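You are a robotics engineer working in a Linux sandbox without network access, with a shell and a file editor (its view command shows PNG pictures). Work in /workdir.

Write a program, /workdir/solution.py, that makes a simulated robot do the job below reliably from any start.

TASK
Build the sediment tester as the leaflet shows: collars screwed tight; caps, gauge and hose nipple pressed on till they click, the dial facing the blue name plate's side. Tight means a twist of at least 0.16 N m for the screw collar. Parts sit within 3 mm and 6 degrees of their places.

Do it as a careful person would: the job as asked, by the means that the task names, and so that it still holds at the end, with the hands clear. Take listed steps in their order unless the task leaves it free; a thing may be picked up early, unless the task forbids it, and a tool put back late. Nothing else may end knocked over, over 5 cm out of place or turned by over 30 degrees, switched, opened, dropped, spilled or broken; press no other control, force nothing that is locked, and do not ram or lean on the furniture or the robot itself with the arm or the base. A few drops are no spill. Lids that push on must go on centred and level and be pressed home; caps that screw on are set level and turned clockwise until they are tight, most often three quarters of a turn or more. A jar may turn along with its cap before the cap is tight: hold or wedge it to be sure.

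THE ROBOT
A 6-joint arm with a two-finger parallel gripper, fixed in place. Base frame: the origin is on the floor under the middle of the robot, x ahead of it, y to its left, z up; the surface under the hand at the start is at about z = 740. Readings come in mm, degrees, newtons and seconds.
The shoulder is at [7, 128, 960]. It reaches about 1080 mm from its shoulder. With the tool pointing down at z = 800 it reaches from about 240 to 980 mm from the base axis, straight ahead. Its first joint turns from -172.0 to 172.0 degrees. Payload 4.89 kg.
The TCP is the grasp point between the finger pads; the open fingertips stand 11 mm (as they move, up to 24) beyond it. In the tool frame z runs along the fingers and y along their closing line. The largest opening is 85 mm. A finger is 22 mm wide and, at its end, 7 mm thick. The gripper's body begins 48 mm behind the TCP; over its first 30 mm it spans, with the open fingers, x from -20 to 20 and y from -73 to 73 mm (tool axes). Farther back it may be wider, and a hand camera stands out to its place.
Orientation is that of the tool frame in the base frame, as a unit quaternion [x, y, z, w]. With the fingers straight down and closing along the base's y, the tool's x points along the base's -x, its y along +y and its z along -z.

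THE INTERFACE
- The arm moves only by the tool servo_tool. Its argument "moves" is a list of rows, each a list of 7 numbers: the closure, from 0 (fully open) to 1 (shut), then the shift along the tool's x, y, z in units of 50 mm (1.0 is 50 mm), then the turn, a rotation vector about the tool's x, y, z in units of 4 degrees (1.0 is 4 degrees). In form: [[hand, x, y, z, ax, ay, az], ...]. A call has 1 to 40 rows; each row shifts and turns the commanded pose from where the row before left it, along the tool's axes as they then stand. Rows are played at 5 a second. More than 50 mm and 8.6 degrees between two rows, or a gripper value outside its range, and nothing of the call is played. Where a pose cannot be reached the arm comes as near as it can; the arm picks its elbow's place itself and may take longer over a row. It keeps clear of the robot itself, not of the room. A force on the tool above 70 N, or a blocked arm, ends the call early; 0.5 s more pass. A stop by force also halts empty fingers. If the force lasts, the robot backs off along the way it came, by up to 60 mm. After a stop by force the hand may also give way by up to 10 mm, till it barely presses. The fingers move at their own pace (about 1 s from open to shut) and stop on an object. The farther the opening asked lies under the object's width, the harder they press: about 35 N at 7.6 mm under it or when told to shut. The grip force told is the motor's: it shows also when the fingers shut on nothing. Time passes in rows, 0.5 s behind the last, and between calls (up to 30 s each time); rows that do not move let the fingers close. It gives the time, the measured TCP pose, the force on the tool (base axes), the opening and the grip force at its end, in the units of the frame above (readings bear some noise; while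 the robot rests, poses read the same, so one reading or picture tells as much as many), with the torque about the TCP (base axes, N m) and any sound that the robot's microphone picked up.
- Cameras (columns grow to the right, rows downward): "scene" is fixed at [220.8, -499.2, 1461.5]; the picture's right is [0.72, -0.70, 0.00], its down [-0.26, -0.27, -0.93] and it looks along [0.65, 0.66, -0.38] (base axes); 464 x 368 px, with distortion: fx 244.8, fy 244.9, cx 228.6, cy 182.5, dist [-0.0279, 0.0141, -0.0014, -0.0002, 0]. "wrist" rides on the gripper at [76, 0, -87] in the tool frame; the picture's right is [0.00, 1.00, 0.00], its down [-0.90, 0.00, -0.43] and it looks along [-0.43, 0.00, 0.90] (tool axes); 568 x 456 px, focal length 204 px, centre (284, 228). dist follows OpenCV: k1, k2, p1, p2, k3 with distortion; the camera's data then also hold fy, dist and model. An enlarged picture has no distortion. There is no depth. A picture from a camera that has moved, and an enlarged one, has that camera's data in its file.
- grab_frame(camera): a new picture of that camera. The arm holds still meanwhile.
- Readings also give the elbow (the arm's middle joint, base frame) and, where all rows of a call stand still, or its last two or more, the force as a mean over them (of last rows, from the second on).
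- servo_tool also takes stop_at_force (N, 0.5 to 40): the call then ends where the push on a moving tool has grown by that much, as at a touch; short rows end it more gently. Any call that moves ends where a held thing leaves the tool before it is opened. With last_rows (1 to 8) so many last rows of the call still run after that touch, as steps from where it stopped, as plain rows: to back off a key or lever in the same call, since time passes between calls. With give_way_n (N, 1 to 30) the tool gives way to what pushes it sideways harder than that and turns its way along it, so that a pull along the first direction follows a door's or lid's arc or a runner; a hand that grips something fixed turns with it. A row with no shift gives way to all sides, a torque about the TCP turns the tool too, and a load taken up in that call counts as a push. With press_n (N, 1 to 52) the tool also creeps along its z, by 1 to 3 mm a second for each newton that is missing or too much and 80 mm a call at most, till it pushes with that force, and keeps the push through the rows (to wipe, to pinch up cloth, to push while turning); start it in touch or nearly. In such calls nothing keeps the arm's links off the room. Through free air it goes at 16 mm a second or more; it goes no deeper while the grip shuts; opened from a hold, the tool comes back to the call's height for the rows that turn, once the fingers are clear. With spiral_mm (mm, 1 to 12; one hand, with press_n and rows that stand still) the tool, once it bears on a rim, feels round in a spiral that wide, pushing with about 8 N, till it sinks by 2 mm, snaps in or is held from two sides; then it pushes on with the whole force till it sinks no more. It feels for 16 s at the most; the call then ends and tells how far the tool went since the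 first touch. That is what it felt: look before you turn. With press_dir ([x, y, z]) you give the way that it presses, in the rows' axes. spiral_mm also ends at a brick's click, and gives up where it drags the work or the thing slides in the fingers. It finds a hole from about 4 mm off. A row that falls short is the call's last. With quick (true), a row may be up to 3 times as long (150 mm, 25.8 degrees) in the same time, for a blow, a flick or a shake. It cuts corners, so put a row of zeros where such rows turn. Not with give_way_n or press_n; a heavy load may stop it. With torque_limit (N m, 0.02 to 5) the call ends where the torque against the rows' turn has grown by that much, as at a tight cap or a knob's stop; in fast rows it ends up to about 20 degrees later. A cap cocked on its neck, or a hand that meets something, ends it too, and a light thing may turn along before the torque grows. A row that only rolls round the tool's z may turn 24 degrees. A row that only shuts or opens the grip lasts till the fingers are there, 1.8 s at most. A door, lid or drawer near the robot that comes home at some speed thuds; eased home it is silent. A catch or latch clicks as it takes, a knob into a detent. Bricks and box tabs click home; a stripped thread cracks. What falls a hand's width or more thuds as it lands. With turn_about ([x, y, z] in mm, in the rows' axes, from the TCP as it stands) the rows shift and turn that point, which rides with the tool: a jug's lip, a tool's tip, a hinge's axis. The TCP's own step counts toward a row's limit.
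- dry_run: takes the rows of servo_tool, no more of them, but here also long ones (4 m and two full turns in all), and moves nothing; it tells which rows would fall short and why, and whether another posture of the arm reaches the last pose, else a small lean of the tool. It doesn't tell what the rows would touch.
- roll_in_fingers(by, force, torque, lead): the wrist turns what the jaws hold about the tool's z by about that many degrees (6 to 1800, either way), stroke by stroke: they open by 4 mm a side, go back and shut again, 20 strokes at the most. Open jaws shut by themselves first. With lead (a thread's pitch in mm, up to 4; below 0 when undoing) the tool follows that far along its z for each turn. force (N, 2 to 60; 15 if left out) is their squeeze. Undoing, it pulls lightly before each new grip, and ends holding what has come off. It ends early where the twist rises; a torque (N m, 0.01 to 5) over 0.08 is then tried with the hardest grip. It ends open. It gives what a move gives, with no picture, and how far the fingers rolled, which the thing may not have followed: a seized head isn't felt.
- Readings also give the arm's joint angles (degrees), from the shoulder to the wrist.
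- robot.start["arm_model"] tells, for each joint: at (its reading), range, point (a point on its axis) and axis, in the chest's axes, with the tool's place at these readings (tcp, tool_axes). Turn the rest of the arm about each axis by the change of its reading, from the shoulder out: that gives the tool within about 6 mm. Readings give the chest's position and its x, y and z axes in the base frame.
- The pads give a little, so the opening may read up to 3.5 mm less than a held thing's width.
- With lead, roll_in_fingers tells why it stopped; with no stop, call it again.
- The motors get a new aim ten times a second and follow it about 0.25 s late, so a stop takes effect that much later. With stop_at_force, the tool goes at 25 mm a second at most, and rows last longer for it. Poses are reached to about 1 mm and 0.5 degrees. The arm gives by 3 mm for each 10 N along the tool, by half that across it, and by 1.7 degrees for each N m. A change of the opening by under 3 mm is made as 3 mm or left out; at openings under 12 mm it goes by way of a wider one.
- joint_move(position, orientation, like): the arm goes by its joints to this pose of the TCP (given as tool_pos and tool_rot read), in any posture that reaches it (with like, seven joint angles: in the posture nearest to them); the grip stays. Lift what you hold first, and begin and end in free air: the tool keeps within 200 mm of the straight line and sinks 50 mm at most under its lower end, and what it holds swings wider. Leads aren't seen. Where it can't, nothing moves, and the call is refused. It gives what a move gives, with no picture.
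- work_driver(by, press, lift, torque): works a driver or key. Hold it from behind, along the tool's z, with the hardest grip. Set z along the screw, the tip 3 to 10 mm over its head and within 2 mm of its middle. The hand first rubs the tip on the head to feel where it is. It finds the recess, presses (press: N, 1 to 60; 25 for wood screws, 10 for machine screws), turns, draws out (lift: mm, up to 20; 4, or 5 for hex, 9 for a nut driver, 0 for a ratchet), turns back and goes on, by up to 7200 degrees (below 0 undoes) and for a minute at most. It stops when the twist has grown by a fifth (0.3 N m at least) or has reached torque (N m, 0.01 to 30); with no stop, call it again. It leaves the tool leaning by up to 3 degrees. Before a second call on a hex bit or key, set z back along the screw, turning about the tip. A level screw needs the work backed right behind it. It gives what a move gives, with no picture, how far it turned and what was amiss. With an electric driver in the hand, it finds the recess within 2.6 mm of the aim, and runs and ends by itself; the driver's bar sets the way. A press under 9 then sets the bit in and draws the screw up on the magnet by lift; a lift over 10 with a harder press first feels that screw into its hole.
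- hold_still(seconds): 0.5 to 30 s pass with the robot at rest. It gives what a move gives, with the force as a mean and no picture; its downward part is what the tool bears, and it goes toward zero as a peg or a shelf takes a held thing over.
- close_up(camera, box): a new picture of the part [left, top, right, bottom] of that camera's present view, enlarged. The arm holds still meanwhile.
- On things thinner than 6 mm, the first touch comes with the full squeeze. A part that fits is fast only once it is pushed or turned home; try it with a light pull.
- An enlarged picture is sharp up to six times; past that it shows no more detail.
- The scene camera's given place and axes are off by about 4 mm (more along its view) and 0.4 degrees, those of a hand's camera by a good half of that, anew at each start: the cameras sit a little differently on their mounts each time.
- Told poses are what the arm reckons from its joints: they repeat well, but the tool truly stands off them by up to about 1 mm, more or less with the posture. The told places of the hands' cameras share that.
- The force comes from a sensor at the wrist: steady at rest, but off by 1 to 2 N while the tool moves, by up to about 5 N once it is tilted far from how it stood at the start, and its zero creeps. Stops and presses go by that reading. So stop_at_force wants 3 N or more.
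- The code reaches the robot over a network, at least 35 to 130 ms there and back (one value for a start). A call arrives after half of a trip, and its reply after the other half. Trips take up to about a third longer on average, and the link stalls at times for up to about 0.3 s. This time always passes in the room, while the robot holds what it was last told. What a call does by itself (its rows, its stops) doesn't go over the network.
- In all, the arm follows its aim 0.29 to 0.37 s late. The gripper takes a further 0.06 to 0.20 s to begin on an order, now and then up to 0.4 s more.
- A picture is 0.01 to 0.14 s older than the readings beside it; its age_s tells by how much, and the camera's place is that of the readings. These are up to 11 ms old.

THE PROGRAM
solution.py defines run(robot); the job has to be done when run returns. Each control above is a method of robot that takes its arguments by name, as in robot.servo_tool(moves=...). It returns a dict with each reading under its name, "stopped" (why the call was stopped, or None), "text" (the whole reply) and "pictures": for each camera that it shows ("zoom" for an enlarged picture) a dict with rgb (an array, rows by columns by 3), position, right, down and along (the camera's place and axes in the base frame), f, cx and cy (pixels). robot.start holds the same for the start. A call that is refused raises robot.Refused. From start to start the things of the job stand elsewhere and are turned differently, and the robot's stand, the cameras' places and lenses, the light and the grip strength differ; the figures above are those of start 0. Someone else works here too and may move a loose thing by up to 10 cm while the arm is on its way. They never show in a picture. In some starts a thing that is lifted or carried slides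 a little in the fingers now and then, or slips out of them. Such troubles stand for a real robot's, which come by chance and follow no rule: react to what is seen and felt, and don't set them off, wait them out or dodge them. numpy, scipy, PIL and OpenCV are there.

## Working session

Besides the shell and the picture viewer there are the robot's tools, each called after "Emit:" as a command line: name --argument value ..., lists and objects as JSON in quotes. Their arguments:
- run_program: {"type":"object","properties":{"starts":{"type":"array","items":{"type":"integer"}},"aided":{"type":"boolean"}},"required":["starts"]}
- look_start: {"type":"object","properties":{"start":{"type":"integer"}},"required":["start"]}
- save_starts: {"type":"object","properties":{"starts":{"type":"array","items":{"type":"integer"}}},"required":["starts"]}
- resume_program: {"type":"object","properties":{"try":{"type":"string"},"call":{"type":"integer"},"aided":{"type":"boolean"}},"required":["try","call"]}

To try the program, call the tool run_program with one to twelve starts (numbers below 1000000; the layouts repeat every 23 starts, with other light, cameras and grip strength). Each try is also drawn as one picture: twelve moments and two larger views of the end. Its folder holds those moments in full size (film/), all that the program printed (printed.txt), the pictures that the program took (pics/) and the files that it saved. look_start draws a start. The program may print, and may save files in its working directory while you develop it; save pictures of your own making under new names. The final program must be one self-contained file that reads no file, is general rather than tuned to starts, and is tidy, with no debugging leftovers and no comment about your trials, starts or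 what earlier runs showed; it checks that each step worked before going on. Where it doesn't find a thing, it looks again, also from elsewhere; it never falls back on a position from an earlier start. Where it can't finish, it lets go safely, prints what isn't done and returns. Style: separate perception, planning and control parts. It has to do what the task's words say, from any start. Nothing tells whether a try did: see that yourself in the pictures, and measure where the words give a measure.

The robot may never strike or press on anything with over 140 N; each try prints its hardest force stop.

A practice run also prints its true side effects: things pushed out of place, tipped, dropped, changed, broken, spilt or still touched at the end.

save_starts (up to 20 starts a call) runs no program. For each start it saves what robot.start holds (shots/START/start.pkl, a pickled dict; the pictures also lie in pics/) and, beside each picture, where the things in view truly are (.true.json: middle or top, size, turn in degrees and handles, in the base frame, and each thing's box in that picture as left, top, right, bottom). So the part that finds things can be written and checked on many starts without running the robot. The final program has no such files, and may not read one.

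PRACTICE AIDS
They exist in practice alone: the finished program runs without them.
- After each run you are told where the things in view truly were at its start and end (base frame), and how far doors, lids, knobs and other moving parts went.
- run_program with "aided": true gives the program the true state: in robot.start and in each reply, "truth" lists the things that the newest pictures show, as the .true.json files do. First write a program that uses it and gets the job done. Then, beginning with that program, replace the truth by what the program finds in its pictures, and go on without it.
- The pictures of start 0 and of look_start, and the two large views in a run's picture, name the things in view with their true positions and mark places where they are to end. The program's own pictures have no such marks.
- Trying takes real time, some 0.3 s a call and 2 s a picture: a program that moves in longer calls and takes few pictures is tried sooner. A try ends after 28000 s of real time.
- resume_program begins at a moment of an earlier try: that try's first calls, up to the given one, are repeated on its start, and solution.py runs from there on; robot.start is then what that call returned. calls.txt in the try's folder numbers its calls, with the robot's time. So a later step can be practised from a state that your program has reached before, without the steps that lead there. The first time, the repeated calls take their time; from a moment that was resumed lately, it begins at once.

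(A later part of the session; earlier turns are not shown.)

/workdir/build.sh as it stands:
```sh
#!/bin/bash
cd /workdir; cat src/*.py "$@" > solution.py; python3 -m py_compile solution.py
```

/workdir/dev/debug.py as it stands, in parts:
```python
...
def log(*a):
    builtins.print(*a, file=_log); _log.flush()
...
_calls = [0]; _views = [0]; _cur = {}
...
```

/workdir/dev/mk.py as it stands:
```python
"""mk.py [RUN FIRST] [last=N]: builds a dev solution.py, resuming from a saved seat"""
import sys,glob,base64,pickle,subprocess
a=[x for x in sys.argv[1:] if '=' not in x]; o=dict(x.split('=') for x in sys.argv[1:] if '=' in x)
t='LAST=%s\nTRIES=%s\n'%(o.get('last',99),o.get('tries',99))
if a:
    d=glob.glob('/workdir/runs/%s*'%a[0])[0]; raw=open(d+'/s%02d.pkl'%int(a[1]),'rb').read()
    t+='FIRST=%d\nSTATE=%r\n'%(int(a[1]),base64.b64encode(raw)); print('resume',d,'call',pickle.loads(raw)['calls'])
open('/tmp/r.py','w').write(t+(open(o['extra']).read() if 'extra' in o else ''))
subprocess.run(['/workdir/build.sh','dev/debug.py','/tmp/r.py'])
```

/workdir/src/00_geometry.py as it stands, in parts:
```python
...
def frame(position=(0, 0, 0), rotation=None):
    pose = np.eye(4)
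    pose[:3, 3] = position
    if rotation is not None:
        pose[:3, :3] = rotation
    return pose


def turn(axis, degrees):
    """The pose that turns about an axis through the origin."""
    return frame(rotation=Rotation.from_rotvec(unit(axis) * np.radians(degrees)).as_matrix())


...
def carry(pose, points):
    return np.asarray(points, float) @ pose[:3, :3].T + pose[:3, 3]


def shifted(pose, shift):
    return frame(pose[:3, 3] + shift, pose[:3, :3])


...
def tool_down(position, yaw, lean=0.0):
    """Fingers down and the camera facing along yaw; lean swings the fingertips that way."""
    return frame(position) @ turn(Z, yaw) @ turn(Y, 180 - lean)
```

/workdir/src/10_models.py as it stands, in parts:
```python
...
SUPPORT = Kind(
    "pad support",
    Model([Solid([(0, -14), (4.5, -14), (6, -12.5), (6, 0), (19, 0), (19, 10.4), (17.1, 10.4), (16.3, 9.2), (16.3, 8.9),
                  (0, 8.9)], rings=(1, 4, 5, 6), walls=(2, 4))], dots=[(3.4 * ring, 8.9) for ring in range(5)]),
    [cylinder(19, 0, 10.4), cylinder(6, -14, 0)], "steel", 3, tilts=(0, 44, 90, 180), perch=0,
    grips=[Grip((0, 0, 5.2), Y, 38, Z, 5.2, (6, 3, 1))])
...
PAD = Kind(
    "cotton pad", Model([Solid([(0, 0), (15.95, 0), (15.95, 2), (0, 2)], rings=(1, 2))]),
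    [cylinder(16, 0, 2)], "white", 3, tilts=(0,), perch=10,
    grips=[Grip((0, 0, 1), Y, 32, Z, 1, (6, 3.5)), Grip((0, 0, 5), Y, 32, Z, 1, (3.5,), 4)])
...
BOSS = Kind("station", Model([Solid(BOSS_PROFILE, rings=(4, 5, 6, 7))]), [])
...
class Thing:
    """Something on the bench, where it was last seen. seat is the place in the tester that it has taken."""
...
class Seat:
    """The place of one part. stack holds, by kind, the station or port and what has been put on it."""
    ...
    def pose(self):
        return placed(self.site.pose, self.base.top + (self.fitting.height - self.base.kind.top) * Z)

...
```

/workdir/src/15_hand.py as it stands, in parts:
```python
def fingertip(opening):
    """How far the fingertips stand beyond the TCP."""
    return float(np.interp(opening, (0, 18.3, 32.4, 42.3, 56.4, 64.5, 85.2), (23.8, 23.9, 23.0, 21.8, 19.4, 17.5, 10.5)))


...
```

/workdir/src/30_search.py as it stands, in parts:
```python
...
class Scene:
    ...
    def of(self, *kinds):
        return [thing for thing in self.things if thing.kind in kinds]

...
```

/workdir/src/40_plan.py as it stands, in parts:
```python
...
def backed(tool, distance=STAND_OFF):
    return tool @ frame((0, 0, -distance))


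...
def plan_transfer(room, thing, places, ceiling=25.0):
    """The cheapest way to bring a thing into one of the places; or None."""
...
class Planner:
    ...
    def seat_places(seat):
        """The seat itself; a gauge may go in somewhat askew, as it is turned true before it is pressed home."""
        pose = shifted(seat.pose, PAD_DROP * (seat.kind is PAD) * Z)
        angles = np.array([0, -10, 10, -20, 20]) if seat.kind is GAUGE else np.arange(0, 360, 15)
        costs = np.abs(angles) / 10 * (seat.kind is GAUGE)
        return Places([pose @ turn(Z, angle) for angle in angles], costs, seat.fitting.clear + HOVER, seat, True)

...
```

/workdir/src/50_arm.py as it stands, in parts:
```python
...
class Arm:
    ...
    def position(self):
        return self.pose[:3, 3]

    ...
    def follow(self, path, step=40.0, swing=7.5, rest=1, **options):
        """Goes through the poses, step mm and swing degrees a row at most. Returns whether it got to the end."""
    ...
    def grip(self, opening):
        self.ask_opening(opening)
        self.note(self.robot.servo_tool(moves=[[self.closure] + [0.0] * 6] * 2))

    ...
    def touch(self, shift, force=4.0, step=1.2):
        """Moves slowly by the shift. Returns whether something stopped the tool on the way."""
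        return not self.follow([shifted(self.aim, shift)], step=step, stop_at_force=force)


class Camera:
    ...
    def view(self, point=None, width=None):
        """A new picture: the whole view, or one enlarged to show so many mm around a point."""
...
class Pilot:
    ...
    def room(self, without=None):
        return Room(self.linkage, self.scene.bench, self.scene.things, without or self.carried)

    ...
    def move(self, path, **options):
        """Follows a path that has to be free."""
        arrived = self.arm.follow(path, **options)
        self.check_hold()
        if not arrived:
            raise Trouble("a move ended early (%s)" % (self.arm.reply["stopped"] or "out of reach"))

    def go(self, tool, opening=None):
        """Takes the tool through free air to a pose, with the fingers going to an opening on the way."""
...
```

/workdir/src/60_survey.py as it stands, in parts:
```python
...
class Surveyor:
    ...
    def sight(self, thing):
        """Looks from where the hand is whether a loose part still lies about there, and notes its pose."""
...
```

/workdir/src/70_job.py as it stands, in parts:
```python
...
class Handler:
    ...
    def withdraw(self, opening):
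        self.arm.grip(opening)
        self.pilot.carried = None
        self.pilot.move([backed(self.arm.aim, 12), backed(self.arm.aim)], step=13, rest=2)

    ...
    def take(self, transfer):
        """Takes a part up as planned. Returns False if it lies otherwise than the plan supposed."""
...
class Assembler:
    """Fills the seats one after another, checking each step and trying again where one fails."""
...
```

Emit:
resume_program --try "029_start0" --call 64

```text
start 0: the program ran to its end; ended at 354 s after 155 calls; force stops 0; side effects: none; picture: runs/037_start0/film.png
truly, at the start (base frame, mm): tester manifold middle [603.0, 293.0, 780.0], turned 59.0 degrees; pad support middle [361.0, 628.0, 752.0], turned 85.0 degrees; cotton pad middle [342.0, 446.0, 771.0], turned -43.0 degrees; filter funnel middle [869.0, 109.0, 797.0], turned -44.0 degrees; pad support middle [489.0, 505.0, 758.0], turned -43.0 degrees; cotton pad middle [391.0, 400.0, 771.0], turned -43.0 degrees; filter funnel middle [930.0, 49.0, 797.0], turned -44.0 degrees; pad support middle [584.0, 492.0, 752.0], turned 77.0 degrees; cotton pad middle [441.0, 353.0, 771.0], turned -43.0 degrees; filter funnel middle [991.0, -10.0, 797.0], turned -44.0 degrees; screw collar middle [819.0, 57.0, 774.0], turned -44.0 degrees; dust cap middle [391.0, 499.0, 766.0], turned -43.0 degrees; screw collar middle [880.0, -2.0, 774.0], turned -44.0 degrees; dust cap middle [440.0, 452.0, 766.0], turned -43.0 degrees; screw collar middle [941.0, -62.0, 774.0], turned -44.0 degrees; dust cap middle [490.0, 406.0, 766.0], turned -43.0 degrees
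truly, at the end (base frame, mm): tester manifold middle [603.0, 293.0, 780.0], turned 59.0 degrees; pad support middle [361.0, 628.0, 752.0], turned 85.0 degrees; cotton pad middle [342.0, 446.0, 771.0], turned -43.0 degrees; filter funnel middle [869.0, 109.0, 797.0], turned -44.0 degrees; pad support middle [489.0, 505.0, 758.0], turned -43.0 degrees; cotton pad middle [663.0, 150.0, 741.0], turned 115.0 degrees; filter funnel middle [930.0, 49.0, 797.0], turned -44.0 degrees; pad support middle [584.0, 492.0, 752.0], turned 77.0 degrees; cotton pad middle [441.0, 353.0, 771.0], turned -43.0 degrees; filter funnel middle [991.0, -10.0, 797.0], turned -44.0 degrees; screw collar middle [819.0, 57.0, 774.0], turned -44.0 degrees; dust cap middle [391.0, 499.0, 766.0], turned -43.0 degrees; screw collar middle [880.0, -2.0, 774.0], turned -44.0 degrees; dust cap middle [440.0, 452.0, 766.0], turned -43.0 degrees; screw collar middle [941.0, -62.0, 774.0], turned -44.0 degrees; dust cap middle [490.0, 406.0, 766.0], turned -43.0 degrees
#219 'for development'
#219 views 65 real 202 cpu 2
```

```bash
cd /workdir; grep -h '^P ' runs/037*/log.txt; grep -h '^SIGHT' runs/037*/log.txt | tail -10
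```

```text
P 135 2 31.8 z0 763.2 dz 0.5 w 32.1 2.7 F 3.6 | 0.5 w31.5 3.2 F3.5 | 0.5 w31.5 2.5 F0.8 | 0.5 w31.5 2.4 F0.6 | 1.4 w31.5 2.9 F0.7 | 8.0 w31.5 2.0 F-0.1 |
P 135 2 31.4 z0 763.1 dz 0.8 w 31.5 2.7 F 3.8 | 0.8 w31.2 2.5 F2.9 | 1.3 w30.9 1.4 F1.8 | 1.3 w30.9 1.2 F1.8 | 2.2 w30.3 0.0 F0.1 | 8.0 w30.3 0.0 F1.3 |
P 135 2 31 z0 763.1 dz 0.4 w 31.5 0.9 F 3.8 | 0.5 w31.5 0.9 F3.4 | 0.5 w31.5 1.3 F1.1 | 0.5 w31.5 0.7 F0.7 | 2.3 w31.5 0.9 F0.6 | 8.2 w31.5 0.7 F0.0 |
P 135 2 31.4 z0 763.2 dz 0.4 w 31.5 0.9 F 4.1 | 0.4 w31.5 0.5 F3.4 | 0.5 w31.5 0.1 F0.8 | 0.5 w31.5 0.2 F0.6 | 1.5 w31.5 0.0 F0.6 | 7.9 w31.5 0.3 F0.5 |
P 135 10 31.4 z0 763.2 dz 2.1 w 27.6 0.5 F 10.5 | 2.4 w27.3 0.0 F5.2 | 2.4 w27.3 0.1 F5.6 | 2.5 w27.3 0.1 F5.8 | 2.3 w31.2 0.0 F2.2 | 8.0 w31.2 0.1 F-0.2 |
P 135 10 31 z0 763.2 dz 0.6 w 31.2 4.7 F 8.3 | 0.8 w31.2 3.7 F2.9 | 1.1 w30.9 3.8 F3.4 | 1.6 w30.0 1.7 F1.7 | 1.8 w30.0 1.0 F0.8 | 6.7 w29.7 0.0 F-0.3 |
P 135 25 31.4 z0 763.2 dz 0.4 w 30.9 7.0 F 19.2 | 1.4 w30.0 4.3 F5.1 | 1.7 w29.7 2.7 F3.8 | 1.8 w29.7 2.1 F3.8 | 2.3 w28.8 0.4 F2.0 | 8.0 w31.5 0.0 F-0.3 |
P 135 25 31 z0 762.7 dz 0.9 w 31.5 3.5 F 17.4 | 1.0 w31.2 1.9 F3.0 | 1.6 w30.9 1.7 F1.7 | 1.6 w30.9 2.0 F2.2 | 2.6 w30.3 0.1 F0.4 | 8.6 w30.3 0.1 F0.3 |
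P 190 2 31.4 z0 763.0 dz 0.4 w 31.5 0.0 F 4.3 | 0.4 w31.5 0.0 F3.6 | 0.5 w31.5 0.1 F0.9 | 0.5 w31.5 0.0 F0.9 | 2.3 w31.5 0.0 F0.8 | 8.1 w31.5 0.1 F0.7 |
P 190 10 31.4 z0 763.0 dz 2.8 w 27.6 0.0 F 9.5 | 4.6 w31.2 0.0 F0.1 | 4.6 w31.2 0.0 F0.3 | 5.8 w31.2 0.0 F0.2 | 6.9 w31.2 0.2 F0.1 | 12.6 w31.2 0.1 F-0.2 |
SIGHT v46 cotton pad [660.1 145.  741.4] tilt 0 dir 0 d [-0.49  1.    0.09] rot 0.0 m 0.71
SIGHT v48 cotton pad [660.6 145.3 741.5] tilt 0 dir 0 d [0.51 0.29 0.08] rot 0.0 m 0.71
SIGHT v50 cotton pad [660.7 145.7 741.6] tilt 0 dir 0 d [0.11 0.43 0.05] rot 0.0 m 0.72
SIGHT v52 cotton pad [661.3 146.  741.6] tilt 0 dir 0 d [0.53 0.23 0.02] rot 0.0 m 0.71
SIGHT v54 cotton pad [660.9 145.8 741.6] tilt 0 dir 0 d [-0.35 -0.15  0.  ] rot 0.0 m 0.71
SIGHT v56 cotton pad [662.7 147.8 741.6] tilt 0 dir 0 d [ 1.74  2.01 -0.02] rot 0.0 m 0.71
SIGHT v58 cotton pad [662.7 148.7 741.6] tilt 0 dir 0 d [0.02 0.86 0.01] rot 0.0 m 0.71
SIGHT v60 cotton pad [663.4 149.1 741.6] tilt 0 dir 0 d [0.69 0.4  0.  ] rot 0.0 m 0.72
SIGHT v62 cotton pad [663.9 149.8 741.5] tilt 0 dir 0 d [ 0.56  0.69 -0.07] rot 0.0 m 0.71
SIGHT v64 cotton pad [663.8 150.4 741.5] tilt 0 dir 0 d [-0.14  0.66 -0.01] rot 0.0 m 0.70
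```

```bash
cd /workdir; cat > /tmp/e.py <<'EOF'
def _x(self, seat):
    pilot, arm, H, sc = self.pilot, self.arm, self.handler, self.scene
    pad = sc.of(PAD)[0]
    tr = plan_transfer(self.planner.room(pad), pad, self.planner.seat_places(Seat(SUPPORT, {BOSS: Thing(BOSS, frame((660, 145, 800)))})))
    H.take(tr); pilot.go(tool_down((660, 145, 790), 190)); arm.touch(-35 * Z); pad.pose = arm.pose @ pilot.held; H.withdraw(46)
    pad.pose = frame((*pad.pose[:2, 3], sc.bench))
    for yaw, pre in ((135, 0), (190, 0.6), (240, -0.3)):
        aim = lambda: tool_down(pad.pose[:3, 3] + fingertip(36) * Z, yaw)
        pilot.go(backed(aim(), 25), 36); self.surveyor.sight(pad)
        pilot.move([backed(aim(), 4)], step=8)
        for ask in (32.3, 32, 31.7, 31.4) * 3:
            _cur['call'] = _calls[0]
            arm.grip(36); arm.touch(-7 * Z, 3, step=.6)
            if pre: arm.follow([shifted(arm.aim, -pre * Z)], step=2)
            z = arm.position[2]; f = arm.force[2]
            arm.grip(ask); out = ['P %s %s %s z0 %.1f f %.1f dz %.1f w %.1f %.1f F %.1f |' % (yaw, pre, ask, z, f, arm.position[2] - z, arm.opening, arm.squeeze, arm.force[2])]
            arm.follow([shifted(arm.aim, 4 * Z)], step=1); out.append('%.1f w%.1f %.1f F%.1f |' % (arm.position[2] - z, arm.opening, arm.squeeze, arm.force[2]))
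            if arm.squeeze > .5:
                home = arm.aim
                arm.follow([shifted(home, 150 * Z) @ turn(Z, 30) @ turn(Y, 20), shifted(home, 30 * Z)]); out.append('w%.1f %.1f' % (arm.opening, arm.squeeze))
                arm.follow([shifted(home, -2 * Z)], step=8)
            log(*out)
        arm.grip(40); arm.follow([backed(arm.aim, 15)])
    raise KeyError('for development')
Assembler.fill = _x
EOF
python3 dev/mk.py 029 0 extra=/tmp/e.py
```

```text
resume /workdir/runs/029_start0 call 64
```

Emit:
resume_program --try "029_start0" --call 64

```text
start 0: the program ran to its end; ended at 479 s after 196 calls; force stops 0; side effects: none; picture: runs/038_start0/film.png
truly, at the start (base frame, mm): tester manifold middle [603.0, 293.0, 780.0], turned 59.0 degrees; pad support middle [361.0, 628.0, 752.0], turned 85.0 degrees; cotton pad middle [342.0, 446.0, 771.0], turned -43.0 degrees; filter funnel middle [869.0, 109.0, 797.0], turned -44.0 degrees; pad support middle [489.0, 505.0, 758.0], turned -43.0 degrees; cotton pad middle [391.0, 400.0, 771.0], turned -43.0 degrees; filter funnel middle [930.0, 49.0, 797.0], turned -44.0 degrees; pad support middle [584.0, 492.0, 752.0], turned 77.0 degrees; cotton pad middle [441.0, 353.0, 771.0], turned -43.0 degrees; filter funnel middle [991.0, -10.0, 797.0], turned -44.0 degrees; screw collar middle [819.0, 57.0, 774.0], turned -44.0 degrees; dust cap middle [391.0, 499.0, 766.0], turned -43.0 degrees; screw collar middle [880.0, -2.0, 774.0], turned -44.0 degrees; dust cap middle [440.0, 452.0, 766.0], turned -43.0 degrees; screw collar middle [941.0, -62.0, 774.0], turned -44.0 degrees; dust cap middle [490.0, 406.0, 766.0], turned -43.0 degrees
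truly, at the end (base frame, mm): tester manifold middle [603.0, 293.0, 780.0], turned 59.0 degrees; pad support middle [361.0, 628.0, 752.0], turned 85.0 degrees; cotton pad middle [342.0, 446.0, 771.0], turned -43.0 degrees; filter funnel middle [869.0, 109.0, 797.0], turned -44.0 degrees; pad support middle [489.0, 505.0, 758.0], turned -43.0 degrees; cotton pad middle [658.0, 144.0, 741.0], turned 116.0 degrees; filter funnel middle [930.0, 49.0, 797.0], turned -44.0 degrees; pad support middle [584.0, 492.0, 752.0], turned 77.0 degrees; cotton pad middle [441.0, 353.0, 771.0], turned -43.0 degrees; filter funnel middle [991.0, -10.0, 797.0], turned -44.0 degrees; screw collar middle [819.0, 57.0, 774.0], turned -44.0 degrees; dust cap middle [391.0, 499.0, 766.0], turned -43.0 degrees; screw collar middle [880.0, -2.0, 774.0], turned -44.0 degrees; dust cap middle [440.0, 452.0, 766.0], turned -43.0 degrees; screw collar middle [941.0, -62.0, 774.0], turned -44.0 degrees; dust cap middle [490.0, 406.0, 766.0], turned -43.0 degrees
#260 'for development'
#260 views 48 real 241 cpu 1
```

```bash
cd /workdir; grep -h '^P ' runs/038*/log.txt; grep -h '^SIGHT' runs/038*/log.txt | tail -3
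```

```text
P 135 0 32.3 z0 763.2 f 1.1 dz 0.3 w 32.7 0.1 F 1.5 | 4.1 w32.4 0.1 F0.3 |
P 135 0 32 z0 763.3 f 0.8 dz 0.4 w 31.5 0.8 F 1.3 | 3.2 w31.5 0.3 F-0.5 |
P 135 0 31.7 z0 763.4 f 0.9 dz 0.4 w 31.5 0.4 F 1.2 | 4.0 w31.5 0.1 F-0.3 |
P 135 0 31.4 z0 763.3 f 0.8 dz 0.4 w 31.5 0.1 F 1.4 | 4.2 w31.5 0.0 F0.0 |
P 135 0 32.3 z0 763.4 f 0.9 dz 0.3 w 32.7 0.3 F 1.1 | 4.1 w32.7 0.0 F-0.4 |
P 135 0 32 z0 763.1 f 1.0 dz 0.4 w 32.1 0.2 F 1.3 | 4.4 w31.5 0.1 F0.5 |
P 135 0 31.7 z0 763.4 f 1.1 dz 0.4 w 32.1 0.4 F 1.2 | 3.5 w31.5 0.0 F0.4 |
P 135 0 31.4 z0 763.4 f 1.1 dz 0.3 w 32.1 0.0 F 1.4 | 3.9 w32.1 0.1 F0.9 |
P 135 0 32.3 z0 763.3 f 1.1 dz 0.2 w 32.7 0.1 F 1.4 | 4.0 w32.7 0.1 F0.0 |
P 135 0 32 z0 763.2 f 0.3 dz 0.3 w 32.1 0.1 F 1.1 | 4.0 w32.1 0.0 F0.0 |
P 135 0 31.7 z0 763.2 f 0.3 dz 1.7 w 32.4 0.2 F 3.8 | 4.1 w32.1 0.0 F0.2 |
P 135 0 31.4 z0 764.8 f 0.3 dz 0.5 w 31.2 1.0 F 0.6 | 3.6 w31.2 0.2 F-0.3 |
P 190 0.6 32.3 z0 763.3 f 3.2 dz 0.3 w 32.4 0.7 F 3.3 | 3.2 w32.1 0.2 F0.4 |
P 190 0.6 32 z0 763.2 f 2.8 dz 0.4 w 32.4 0.6 F 3.6 | 3.5 w32.1 0.0 F-0.2 |
P 190 0.6 31.7 z0 763.2 f 2.9 dz 0.7 w 31.2 2.9 F 3.7 | 3.3 w30.3 0.0 F-0.1 |
P 190 0.6 31.4 z0 763.2 f 2.8 dz 0.7 w 31.5 3.1 F 4.0 | 3.3 w30.3 0.1 F0.7 |
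P 190 0.6 32.3 z0 763.2 f 2.9 dz 1.5 w 30.0 4.2 F 4.5 | 3.5 w32.4 0.0 F-0.3 |
P 190 0.6 32 z0 763.1 f 3.1 dz 0.4 w 31.5 1.0 F 3.4 | 3.6 w31.2 0.1 F0.2 |
P 190 0.6 31.7 z0 763.2 f 2.5 dz 0.4 w 32.1 0.5 F 3.7 | 3.2 w32.1 0.2 F0.4 |
P 190 0.6 31.4 z0 763.0 f 0.5 dz 0.8 w 31.2 3.6 F 3.3 | 3.5 w30.0 0.2 F0.4 |
P 190 0.6 32.3 z0 763.1 f 3.1 dz 0.5 w 31.5 1.5 F 3.8 | 3.5 w30.9 0.1 F0.2 |
P 190 0.6 32 z0 763.2 f 2.8 dz 0.5 w 31.5 1.1 F 3.6 | 3.5 w31.2 0.0 F0.1 |
P 190 0.6 31.7 z0 763.1 f 2.5 dz 0.9 w 30.9 4.3 F 4.3 | 3.3 w32.1 0.1 F0.1 |
P 190 0.6 31.4 z0 763.3 f 3.4 dz 0.4 w 31.2 2.8 F 4.3 | 3.5 w30.3 0.0 F-0.1 |
P 240 -0.3 32.3 z0 763.2 f 0.7 dz 0.4 w 32.4 0.0 F 1.0 | 4.6 w32.4 0.1 F0.4 |
P 240 -0.3 32 z0 763.2 f 0.9 dz 0.4 w 32.1 0.1 F 2.0 | 4.6 w32.1 0.0 F0.8 |
P 240 -0.3 31.7 z0 763.2 f 0.7 dz 0.4 w 32.1 0.0 F 0.7 | 4.6 w32.1 0.0 F0.3 |
P 240 -0.3 31.4 z0 763.4 f 0.2 dz 0.8 w 31.5 0.9 F 1.8 | 3.9 w31.2 0.1 F0.4 |
P 240 -0.3 32.3 z0 763.2 f 0.3 dz 0.3 w 32.1 0.1 F 1.0 | 4.3 w32.1 0.0 F-0.8 |
P 240 -0.3 32 z0 763.1 f 0.2 dz 0.3 w 32.4 0.1 F 0.9 | 4.7 w32.1 0.0 F0.1 |
P 240 -0.3 31.7 z0 763.2 f 0.8 dz 0.5 w 32.4 0.0 F 0.8 | 4.3 w32.4 0.1 F-0.6 |
P 240 -0.3 31.4 z0 763.2 f -0.1 dz 0.5 w 31.5 0.8 F 0.9 | 4.4 w31.2 0.1 F0.3 |
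P 240 -0.3 32.3 z0 763.3 f 0.7 dz 0.4 w 32.7 0.1 F 1.4 | 4.5 w32.7 0.0 F-0.4 |
P 240 -0.3 32 z0 763.1 f 0.5 dz 0.5 w 31.5 0.2 F 1.6 | 4.9 w31.5 0.1 F0.0 |
P 240 -0.3 31.7 z0 763.4 f 0.7 dz 0.8 w 31.2 1.8 F 1.8 | 4.3 w30.9 0.0 F0.0 |
P 240 -0.3 31.4 z0 763.2 f 0.1 dz 0.4 w 31.5 0.2 F 0.5 | 4.3 w31.5 0.0 F0.3 |
SIGHT v46 cotton pad [659.7 145.2 741.5] tilt 0 dir 0 d [-0.72  0.88  0.1 ] rot 0.0 m 0.70
SIGHT v47 cotton pad [658.3 145.1 741.5] tilt 0 dir 0 d [-1.4  -0.08  0.03] rot 0.0 m 0.71
SIGHT v48 cotton pad [658.2 145.  741.5] tilt 0 dir -0 d [-0.11 -0.07  0.01] rot 0.0 m 0.70
```

```bash
cd /workdir; grep -h -A12 '"cotton pad"' shots/0/pics/*wrist*.true.json | head -30 | tr -d '\n ' ; echo; cat > /tmp/e.py <<'EOF'
def _x(self, seat):
    pilot, arm, H, sc = self.pilot, self.arm, self.handler, self.scene
    pad = sc.of(PAD)[0]
    tr = plan_transfer(self.planner.room(pad), pad, self.planner.seat_places(Seat(SUPPORT, {BOSS: Thing(BOSS, frame((660, 145, 800)))})))
    H.take(tr); pilot.go(tool_down((660, 145, 790), 190)); arm.touch(-35 * Z); pad.pose = arm.pose @ pilot.held; H.withdraw(46)
    pad.pose = frame((*pad.pose[:2, 3], sc.bench))
    for yaw, lean in ((190, -20), (190, -35), (190, -48), (190, -58)):
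        aim = lambda: tool_down(pad.pose[:3, 3], yaw, lean) @ frame((-11 * np.sign(lean), 0, -fingertip(36)))
        for ask in (31.4, 30.8, 30.2, 29):
            _cur['call'] = _calls[0]
            pilot.go(shifted(aim(), 25 * Z), 36); self.surveyor.sight(pad)
            pilot.move([shifted(aim(), 4 * Z)], step=8)
            arm.touch(-7 * Z, 3, step=.6)
            z = arm.position[2]; f = arm.force[2]; off = carry(arm.pose, (11 * np.sign(lean), 0, fingertip(36))) - pad.pose[:3, 3]
            arm.grip(ask); out = ['P %s %s %s off %s f %.1f dz %.1f w %.1f %.1f F %.1f |' % (yaw, lean, ask, off.round(1), f, arm.position[2] - z, arm.opening, arm.squeeze, arm.force[2])]
            arm.follow([shifted(arm.aim, 4 * Z)], step=1); out.append('%.1f w%.1f %.1f F%.1f |' % (arm.position[2] - z, arm.opening, arm.squeeze, arm.force[2]))
            if arm.squeeze > .5:
                home = arm.aim
                arm.follow([shifted(home, 150 * Z) @ turn(Z, 30), shifted(home, 30 * Z)]); out.append('w%.1f %.1f' % (arm.opening, arm.squeeze))
                self.camera.view(carry(arm.pose, 23 * Z), 55)
                arm.follow([shifted(home, -2 * Z)], step=8)
            log(*out)
            arm.grip(40); arm.follow([shifted(arm.aim, 15 * Z)])
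    raise KeyError('for development')
Assembler.fill = _x
EOF
python3 dev/mk.py 029 0 extra=/tmp/e.py
```

```text
{"time_s":0.0,"things":[{"name":"testermanifold","centre":[603.0,293.0,780.0],"size":[360.0,90.0,80.0],"yaw":59.0,"tilt":0,"foot_top_z":[740.0,820.0],"box":[171,138,339,256]},{"name":"padsupport","centre":[361.0,628.0,752.0],"size":[38.0,38.0,24.0],"yaw":85.0,"tilt":0,"foot_top_z":[740.0,764.0],"box":[447,45,478,77]},{"name":"cottonpad","centre":[342.0,446.0,771.0],"size":[32.0,32.0,2.0],"yaw":-43.0,"tilt":0,"foot_top_z":[770.0,772.0],"box":[341,29,363,57]},{"name":"filterfunnel","centre":[869.0,109.0,797.0],"size":[44.0,44.0,75.0],"yaw":-44.0,"tilt":0,"foot_top_z":[760.0,835.0]},{"name":"padsupport","centre":[489.0,505.0,758.0],"size":[38.0,38.0,24.0],"yaw":-43.0,"tilt":0,"foot_top_z":[746.0,770.0],"box":[360,137,384,160]},{"name":"cottonpad","centre":[391.0,400.0,771.0],"size":[32.0,32.0,2.0],"yaw":-43.0,"tilt":0,"foot_top_z":[770.0,772.0],"box":[309,71,329,96]},{"name":"filterfunnel","centre":[930.0,49.0,797.0],"size":[44.0,44.0,75.0],"yaw":-44.0,"tilt":0,"foot_top_z":[760.0,835.0]},{"name":"padsupport","centre":[584.0,492.0,752.0],"size":[38.0,38.0,24.0],"yaw":77.0,"tilt":45,"foot_top_z":[727.0,777.0],"box":[349,189,366,207]},{"name":"cottonpad","centre":[441.0,353.0,771.0],"size":[32.0,32.0,2.0],"yaw":-43.0,"tilt":0,"foot_top_z":[770.0,772.0],"box":[280,108,299,129]},{"name":"filterfunnel","centre":[991.0,-10.0,797.0],"size":[44.0,44.0,75.0],"yaw":-44.0,"tilt":0,"foot_top_z":[760.0,835.0]},{"name":"screwcollar","centre":[819.0,57.0,774.0],"size":[56.0,56.0,28.0],"yaw":-44.0,"tilt":0,"foot_top_z":[760.0,787.0],"box":[154,279,175,301]},{"name":"dustcap","centre":[391.0,499.0,766.0],"size":[40.0,40.0,12.0],"yaw":-43.0,"tilt":0,"foot_top_z":[760.0,772.0],"box":[365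,67,393,99]},{"name":"screwcollar","centre":[880.0,-2.0,774.0],"size":[56.0,56.0,28.0],"yaw":-44.0,"tilt":0,"foot_top_z":[760.0,787.0],"box":[137,298,160,319]},{"name":"dustcap","centre":[440.0,452.0,766.0],"size":[40.0,40.0,12.0],"yaw":-43.0,"tilt":0,"foot_top_z":[760.0,772.0],"box":[334,105,359,131]},{"name":"screwcollar","centre":[941.0,-62.0,774.0],"size":[56.0,56.0,28.0],"yaw":-44.0,"tilt":0,"foot_top_z":[760.0,787.0],"box":[122,315,143,333]},{"name":"dustcap","centre":[490.0,406.0,766.0],"size":[40.0,40.0,12.0],"yaw":-43.0,"tilt":0,"foot_top_z":[760.0,772.0],"box":[307,137,329,161]}]}
resume /workdir/runs/029_start0 call 64
```

Emit:
resume_program --try "029_start0" --call 64

```text
start 0: the program ran to its end; ended at 360 s after 154 calls; force stops 0; side effects: none; picture: runs/039_start0/film.png
truly, at the start (base frame, mm): tester manifold middle [603.0, 293.0, 780.0], turned 59.0 degrees; pad support middle [361.0, 628.0, 752.0], turned 85.0 degrees; cotton pad middle [342.0, 446.0, 771.0], turned -43.0 degrees; filter funnel middle [869.0, 109.0, 797.0], turned -44.0 degrees; pad support middle [489.0, 505.0, 758.0], turned -43.0 degrees; cotton pad middle [391.0, 400.0, 771.0], turned -43.0 degrees; filter funnel middle [930.0, 49.0, 797.0], turned -44.0 degrees; pad support middle [584.0, 492.0, 752.0], turned 77.0 degrees; cotton pad middle [441.0, 353.0, 771.0], turned -43.0 degrees; filter funnel middle [991.0, -10.0, 797.0], turned -44.0 degrees; screw collar middle [819.0, 57.0, 774.0], turned -44.0 degrees; dust cap middle [391.0, 499.0, 766.0], turned -43.0 degrees; screw collar middle [880.0, -2.0, 774.0], turned -44.0 degrees; dust cap middle [440.0, 452.0, 766.0], turned -43.0 degrees; screw collar middle [941.0, -62.0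, 774.0], turned -44.0 degrees; dust cap middle [490.0, 406.0, 766.0], turned -43.0 degrees
truly, at the end (base frame, mm): tester manifold middle [601.0, 293.0, 780.0], turned 58.0 degrees; pad support middle [361.0, 628.0, 752.0], turned 85.0 degrees; cotton pad middle [342.0, 446.0, 771.0], turned -43.0 degrees; filter funnel middle [869.0, 109.0, 797.0], turned -44.0 degrees; cotton pad middle [661.0, 149.0, 741.0], turned 118.0 degrees; filter funnel middle [930.0, 49.0, 797.0], turned -44.0 degrees; cotton pad middle [441.0, 353.0, 771.0], turned -43.0 degrees; filter funnel middle [991.0, -10.0, 797.0], turned -44.0 degrees; screw collar middle [819.0, 57.0, 774.0], turned -44.0 degrees; dust cap middle [391.0, 499.0, 766.0], turned -43.0 degrees; screw collar middle [880.0, -2.0, 774.0], turned -44.0 degrees; dust cap middle [440.0, 452.0, 766.0], turned -43.0 degrees; screw collar middle [941.0, -62.0, 774.0], turned -44.0 degrees; vacuum gauge middle [744.0, -53.0, 749.0], turned -157.0 degrees; hose nipple middle [741.0, 54.0, 749.0], turned -151.0 degrees; funnel board middle [880.0, -2.0, 750.0], turned -44.0 degrees
#218 'for development'
#218 views 66 real 186 cpu 2
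```

```bash
cd /workdir; grep -h '^P ' runs/039*/log.txt; grep -h '^SIGHT' runs/039*/log.txt | tail -3
```

```text
P 190 -20 31.4 off [-0.4  0.6  0. ] f 0.5 dz 0.5 w 31.5 0.1 F 1.1 | 4.1 w31.5 0.0 F-0.2 |
P 190 -20 30.8 off [ 0.1 -0.7  0.2] f 0.2 dz 0.5 w 31.5 2.3 F 1.0 | 3.7 w31.5 1.8 F-1.0 | w31.5 2.0
P 190 -20 30.2 off [-0.2  0.5  0.3] f 0.9 dz 2.4 w 26.4 1.5 F 4.3 | 4.2 w30.0 0.0 F0.3 |
P 190 -20 29 off [-0.4 -0.7  0.2] f 1.4 dz 2.2 w 28.8 0.3 F 4.0 | 5.9 w28.8 0.1 F0.2 |
P 190 -35 31.4 off [-0.1  0.3  0.2] f 1.5 dz 0.3 w 32.1 0.5 F 1.4 | 3.9 w32.1 0.1 F-0.1 |
P 190 -35 30.8 off [0.2 0.2 0.1] f 0.7 dz 0.4 w 31.5 1.4 F 1.4 | 4.1 w31.5 0.7 F-0.6 | w31.5 1.5
P 190 -35 30.2 off [-0.6  0.4  0.1] f 0.5 dz 0.5 w 31.2 2.0 F 1.1 | 3.9 w31.2 1.5 F-0.4 | w31.2 2.0
P 190 -35 29 off [-0.5 -0.2 -0. ] f 0.8 dz 0.7 w 31.2 20.4 F 2.0 | 2.9 w28.8 0.1 F-0.5 |
P 190 -48 31.4 off [-0.5  0.4 -0.1] f 0.8 dz 0.2 w 31.5 0.1 F 1.2 | 3.9 w31.5 0.0 F-0.5 |
P 190 -48 30.8 off [ 0.6 -0.6  0. ] f -0.1 dz 0.3 w 31.5 2.3 F -0.3 | 4.6 w30.3 0.0 F-1.1 |
P 190 -48 30.2 off [-0.1 -0.1  0. ] f 0.2 dz 0.5 w 31.5 2.9 F 1.1 | 4.7 w31.5 3.7 F-1.7 | w31.5 3.0
P 190 -48 29 off [0.1 0.2 0.3] f -0.3 dz 0.3 w 31.5 19.6 F 0.1 | 3.9 w31.5 19.5 F-1.6 | w31.5 19.3
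P 190 -58 31.4 off [-0.7  0.2  2.2] f 0.1 dz 0.3 w 31.2 0.0 F 1.5 | 3.0 w30.9 0.1 F-3.2 |
P 190 -58 30.8 off [-1.7 -0.9 14.3] f -1.3 dz 0.2 w 30.9 0.2 F -1.4 | 4.2 w30.9 0.1 F-1.3 |
P 190 -58 30.2 off [-0.3 -1.  15. ] f -1.1 dz 0.0 w 30.9 0.0 F -0.9 | 4.5 w30.9 0.0 F-1.0 |
P 190 -58 29 off [-1.3 -1.1 14.6] f -0.6 dz 0.1 w 28.8 0.0 F -0.5 | 4.2 w28.8 0.1 F-1.1 |
SIGHT v64 cotton pad [661.2 149.3 741.2] tilt 0 dir 0 d [ 0.2  -0.24 -0.11] rot 0.0 m 0.82
SIGHT v65 cotton pad [660.9 149.4 741.1] tilt 0 dir 0 d [-0.26  0.14 -0.06] rot 0.0 m 0.84
SIGHT v66 cotton pad [660.9 149.5 741. ] tilt 0 dir 0 d [ 0.03  0.1  -0.08] rot 0.0 m 0.83
```

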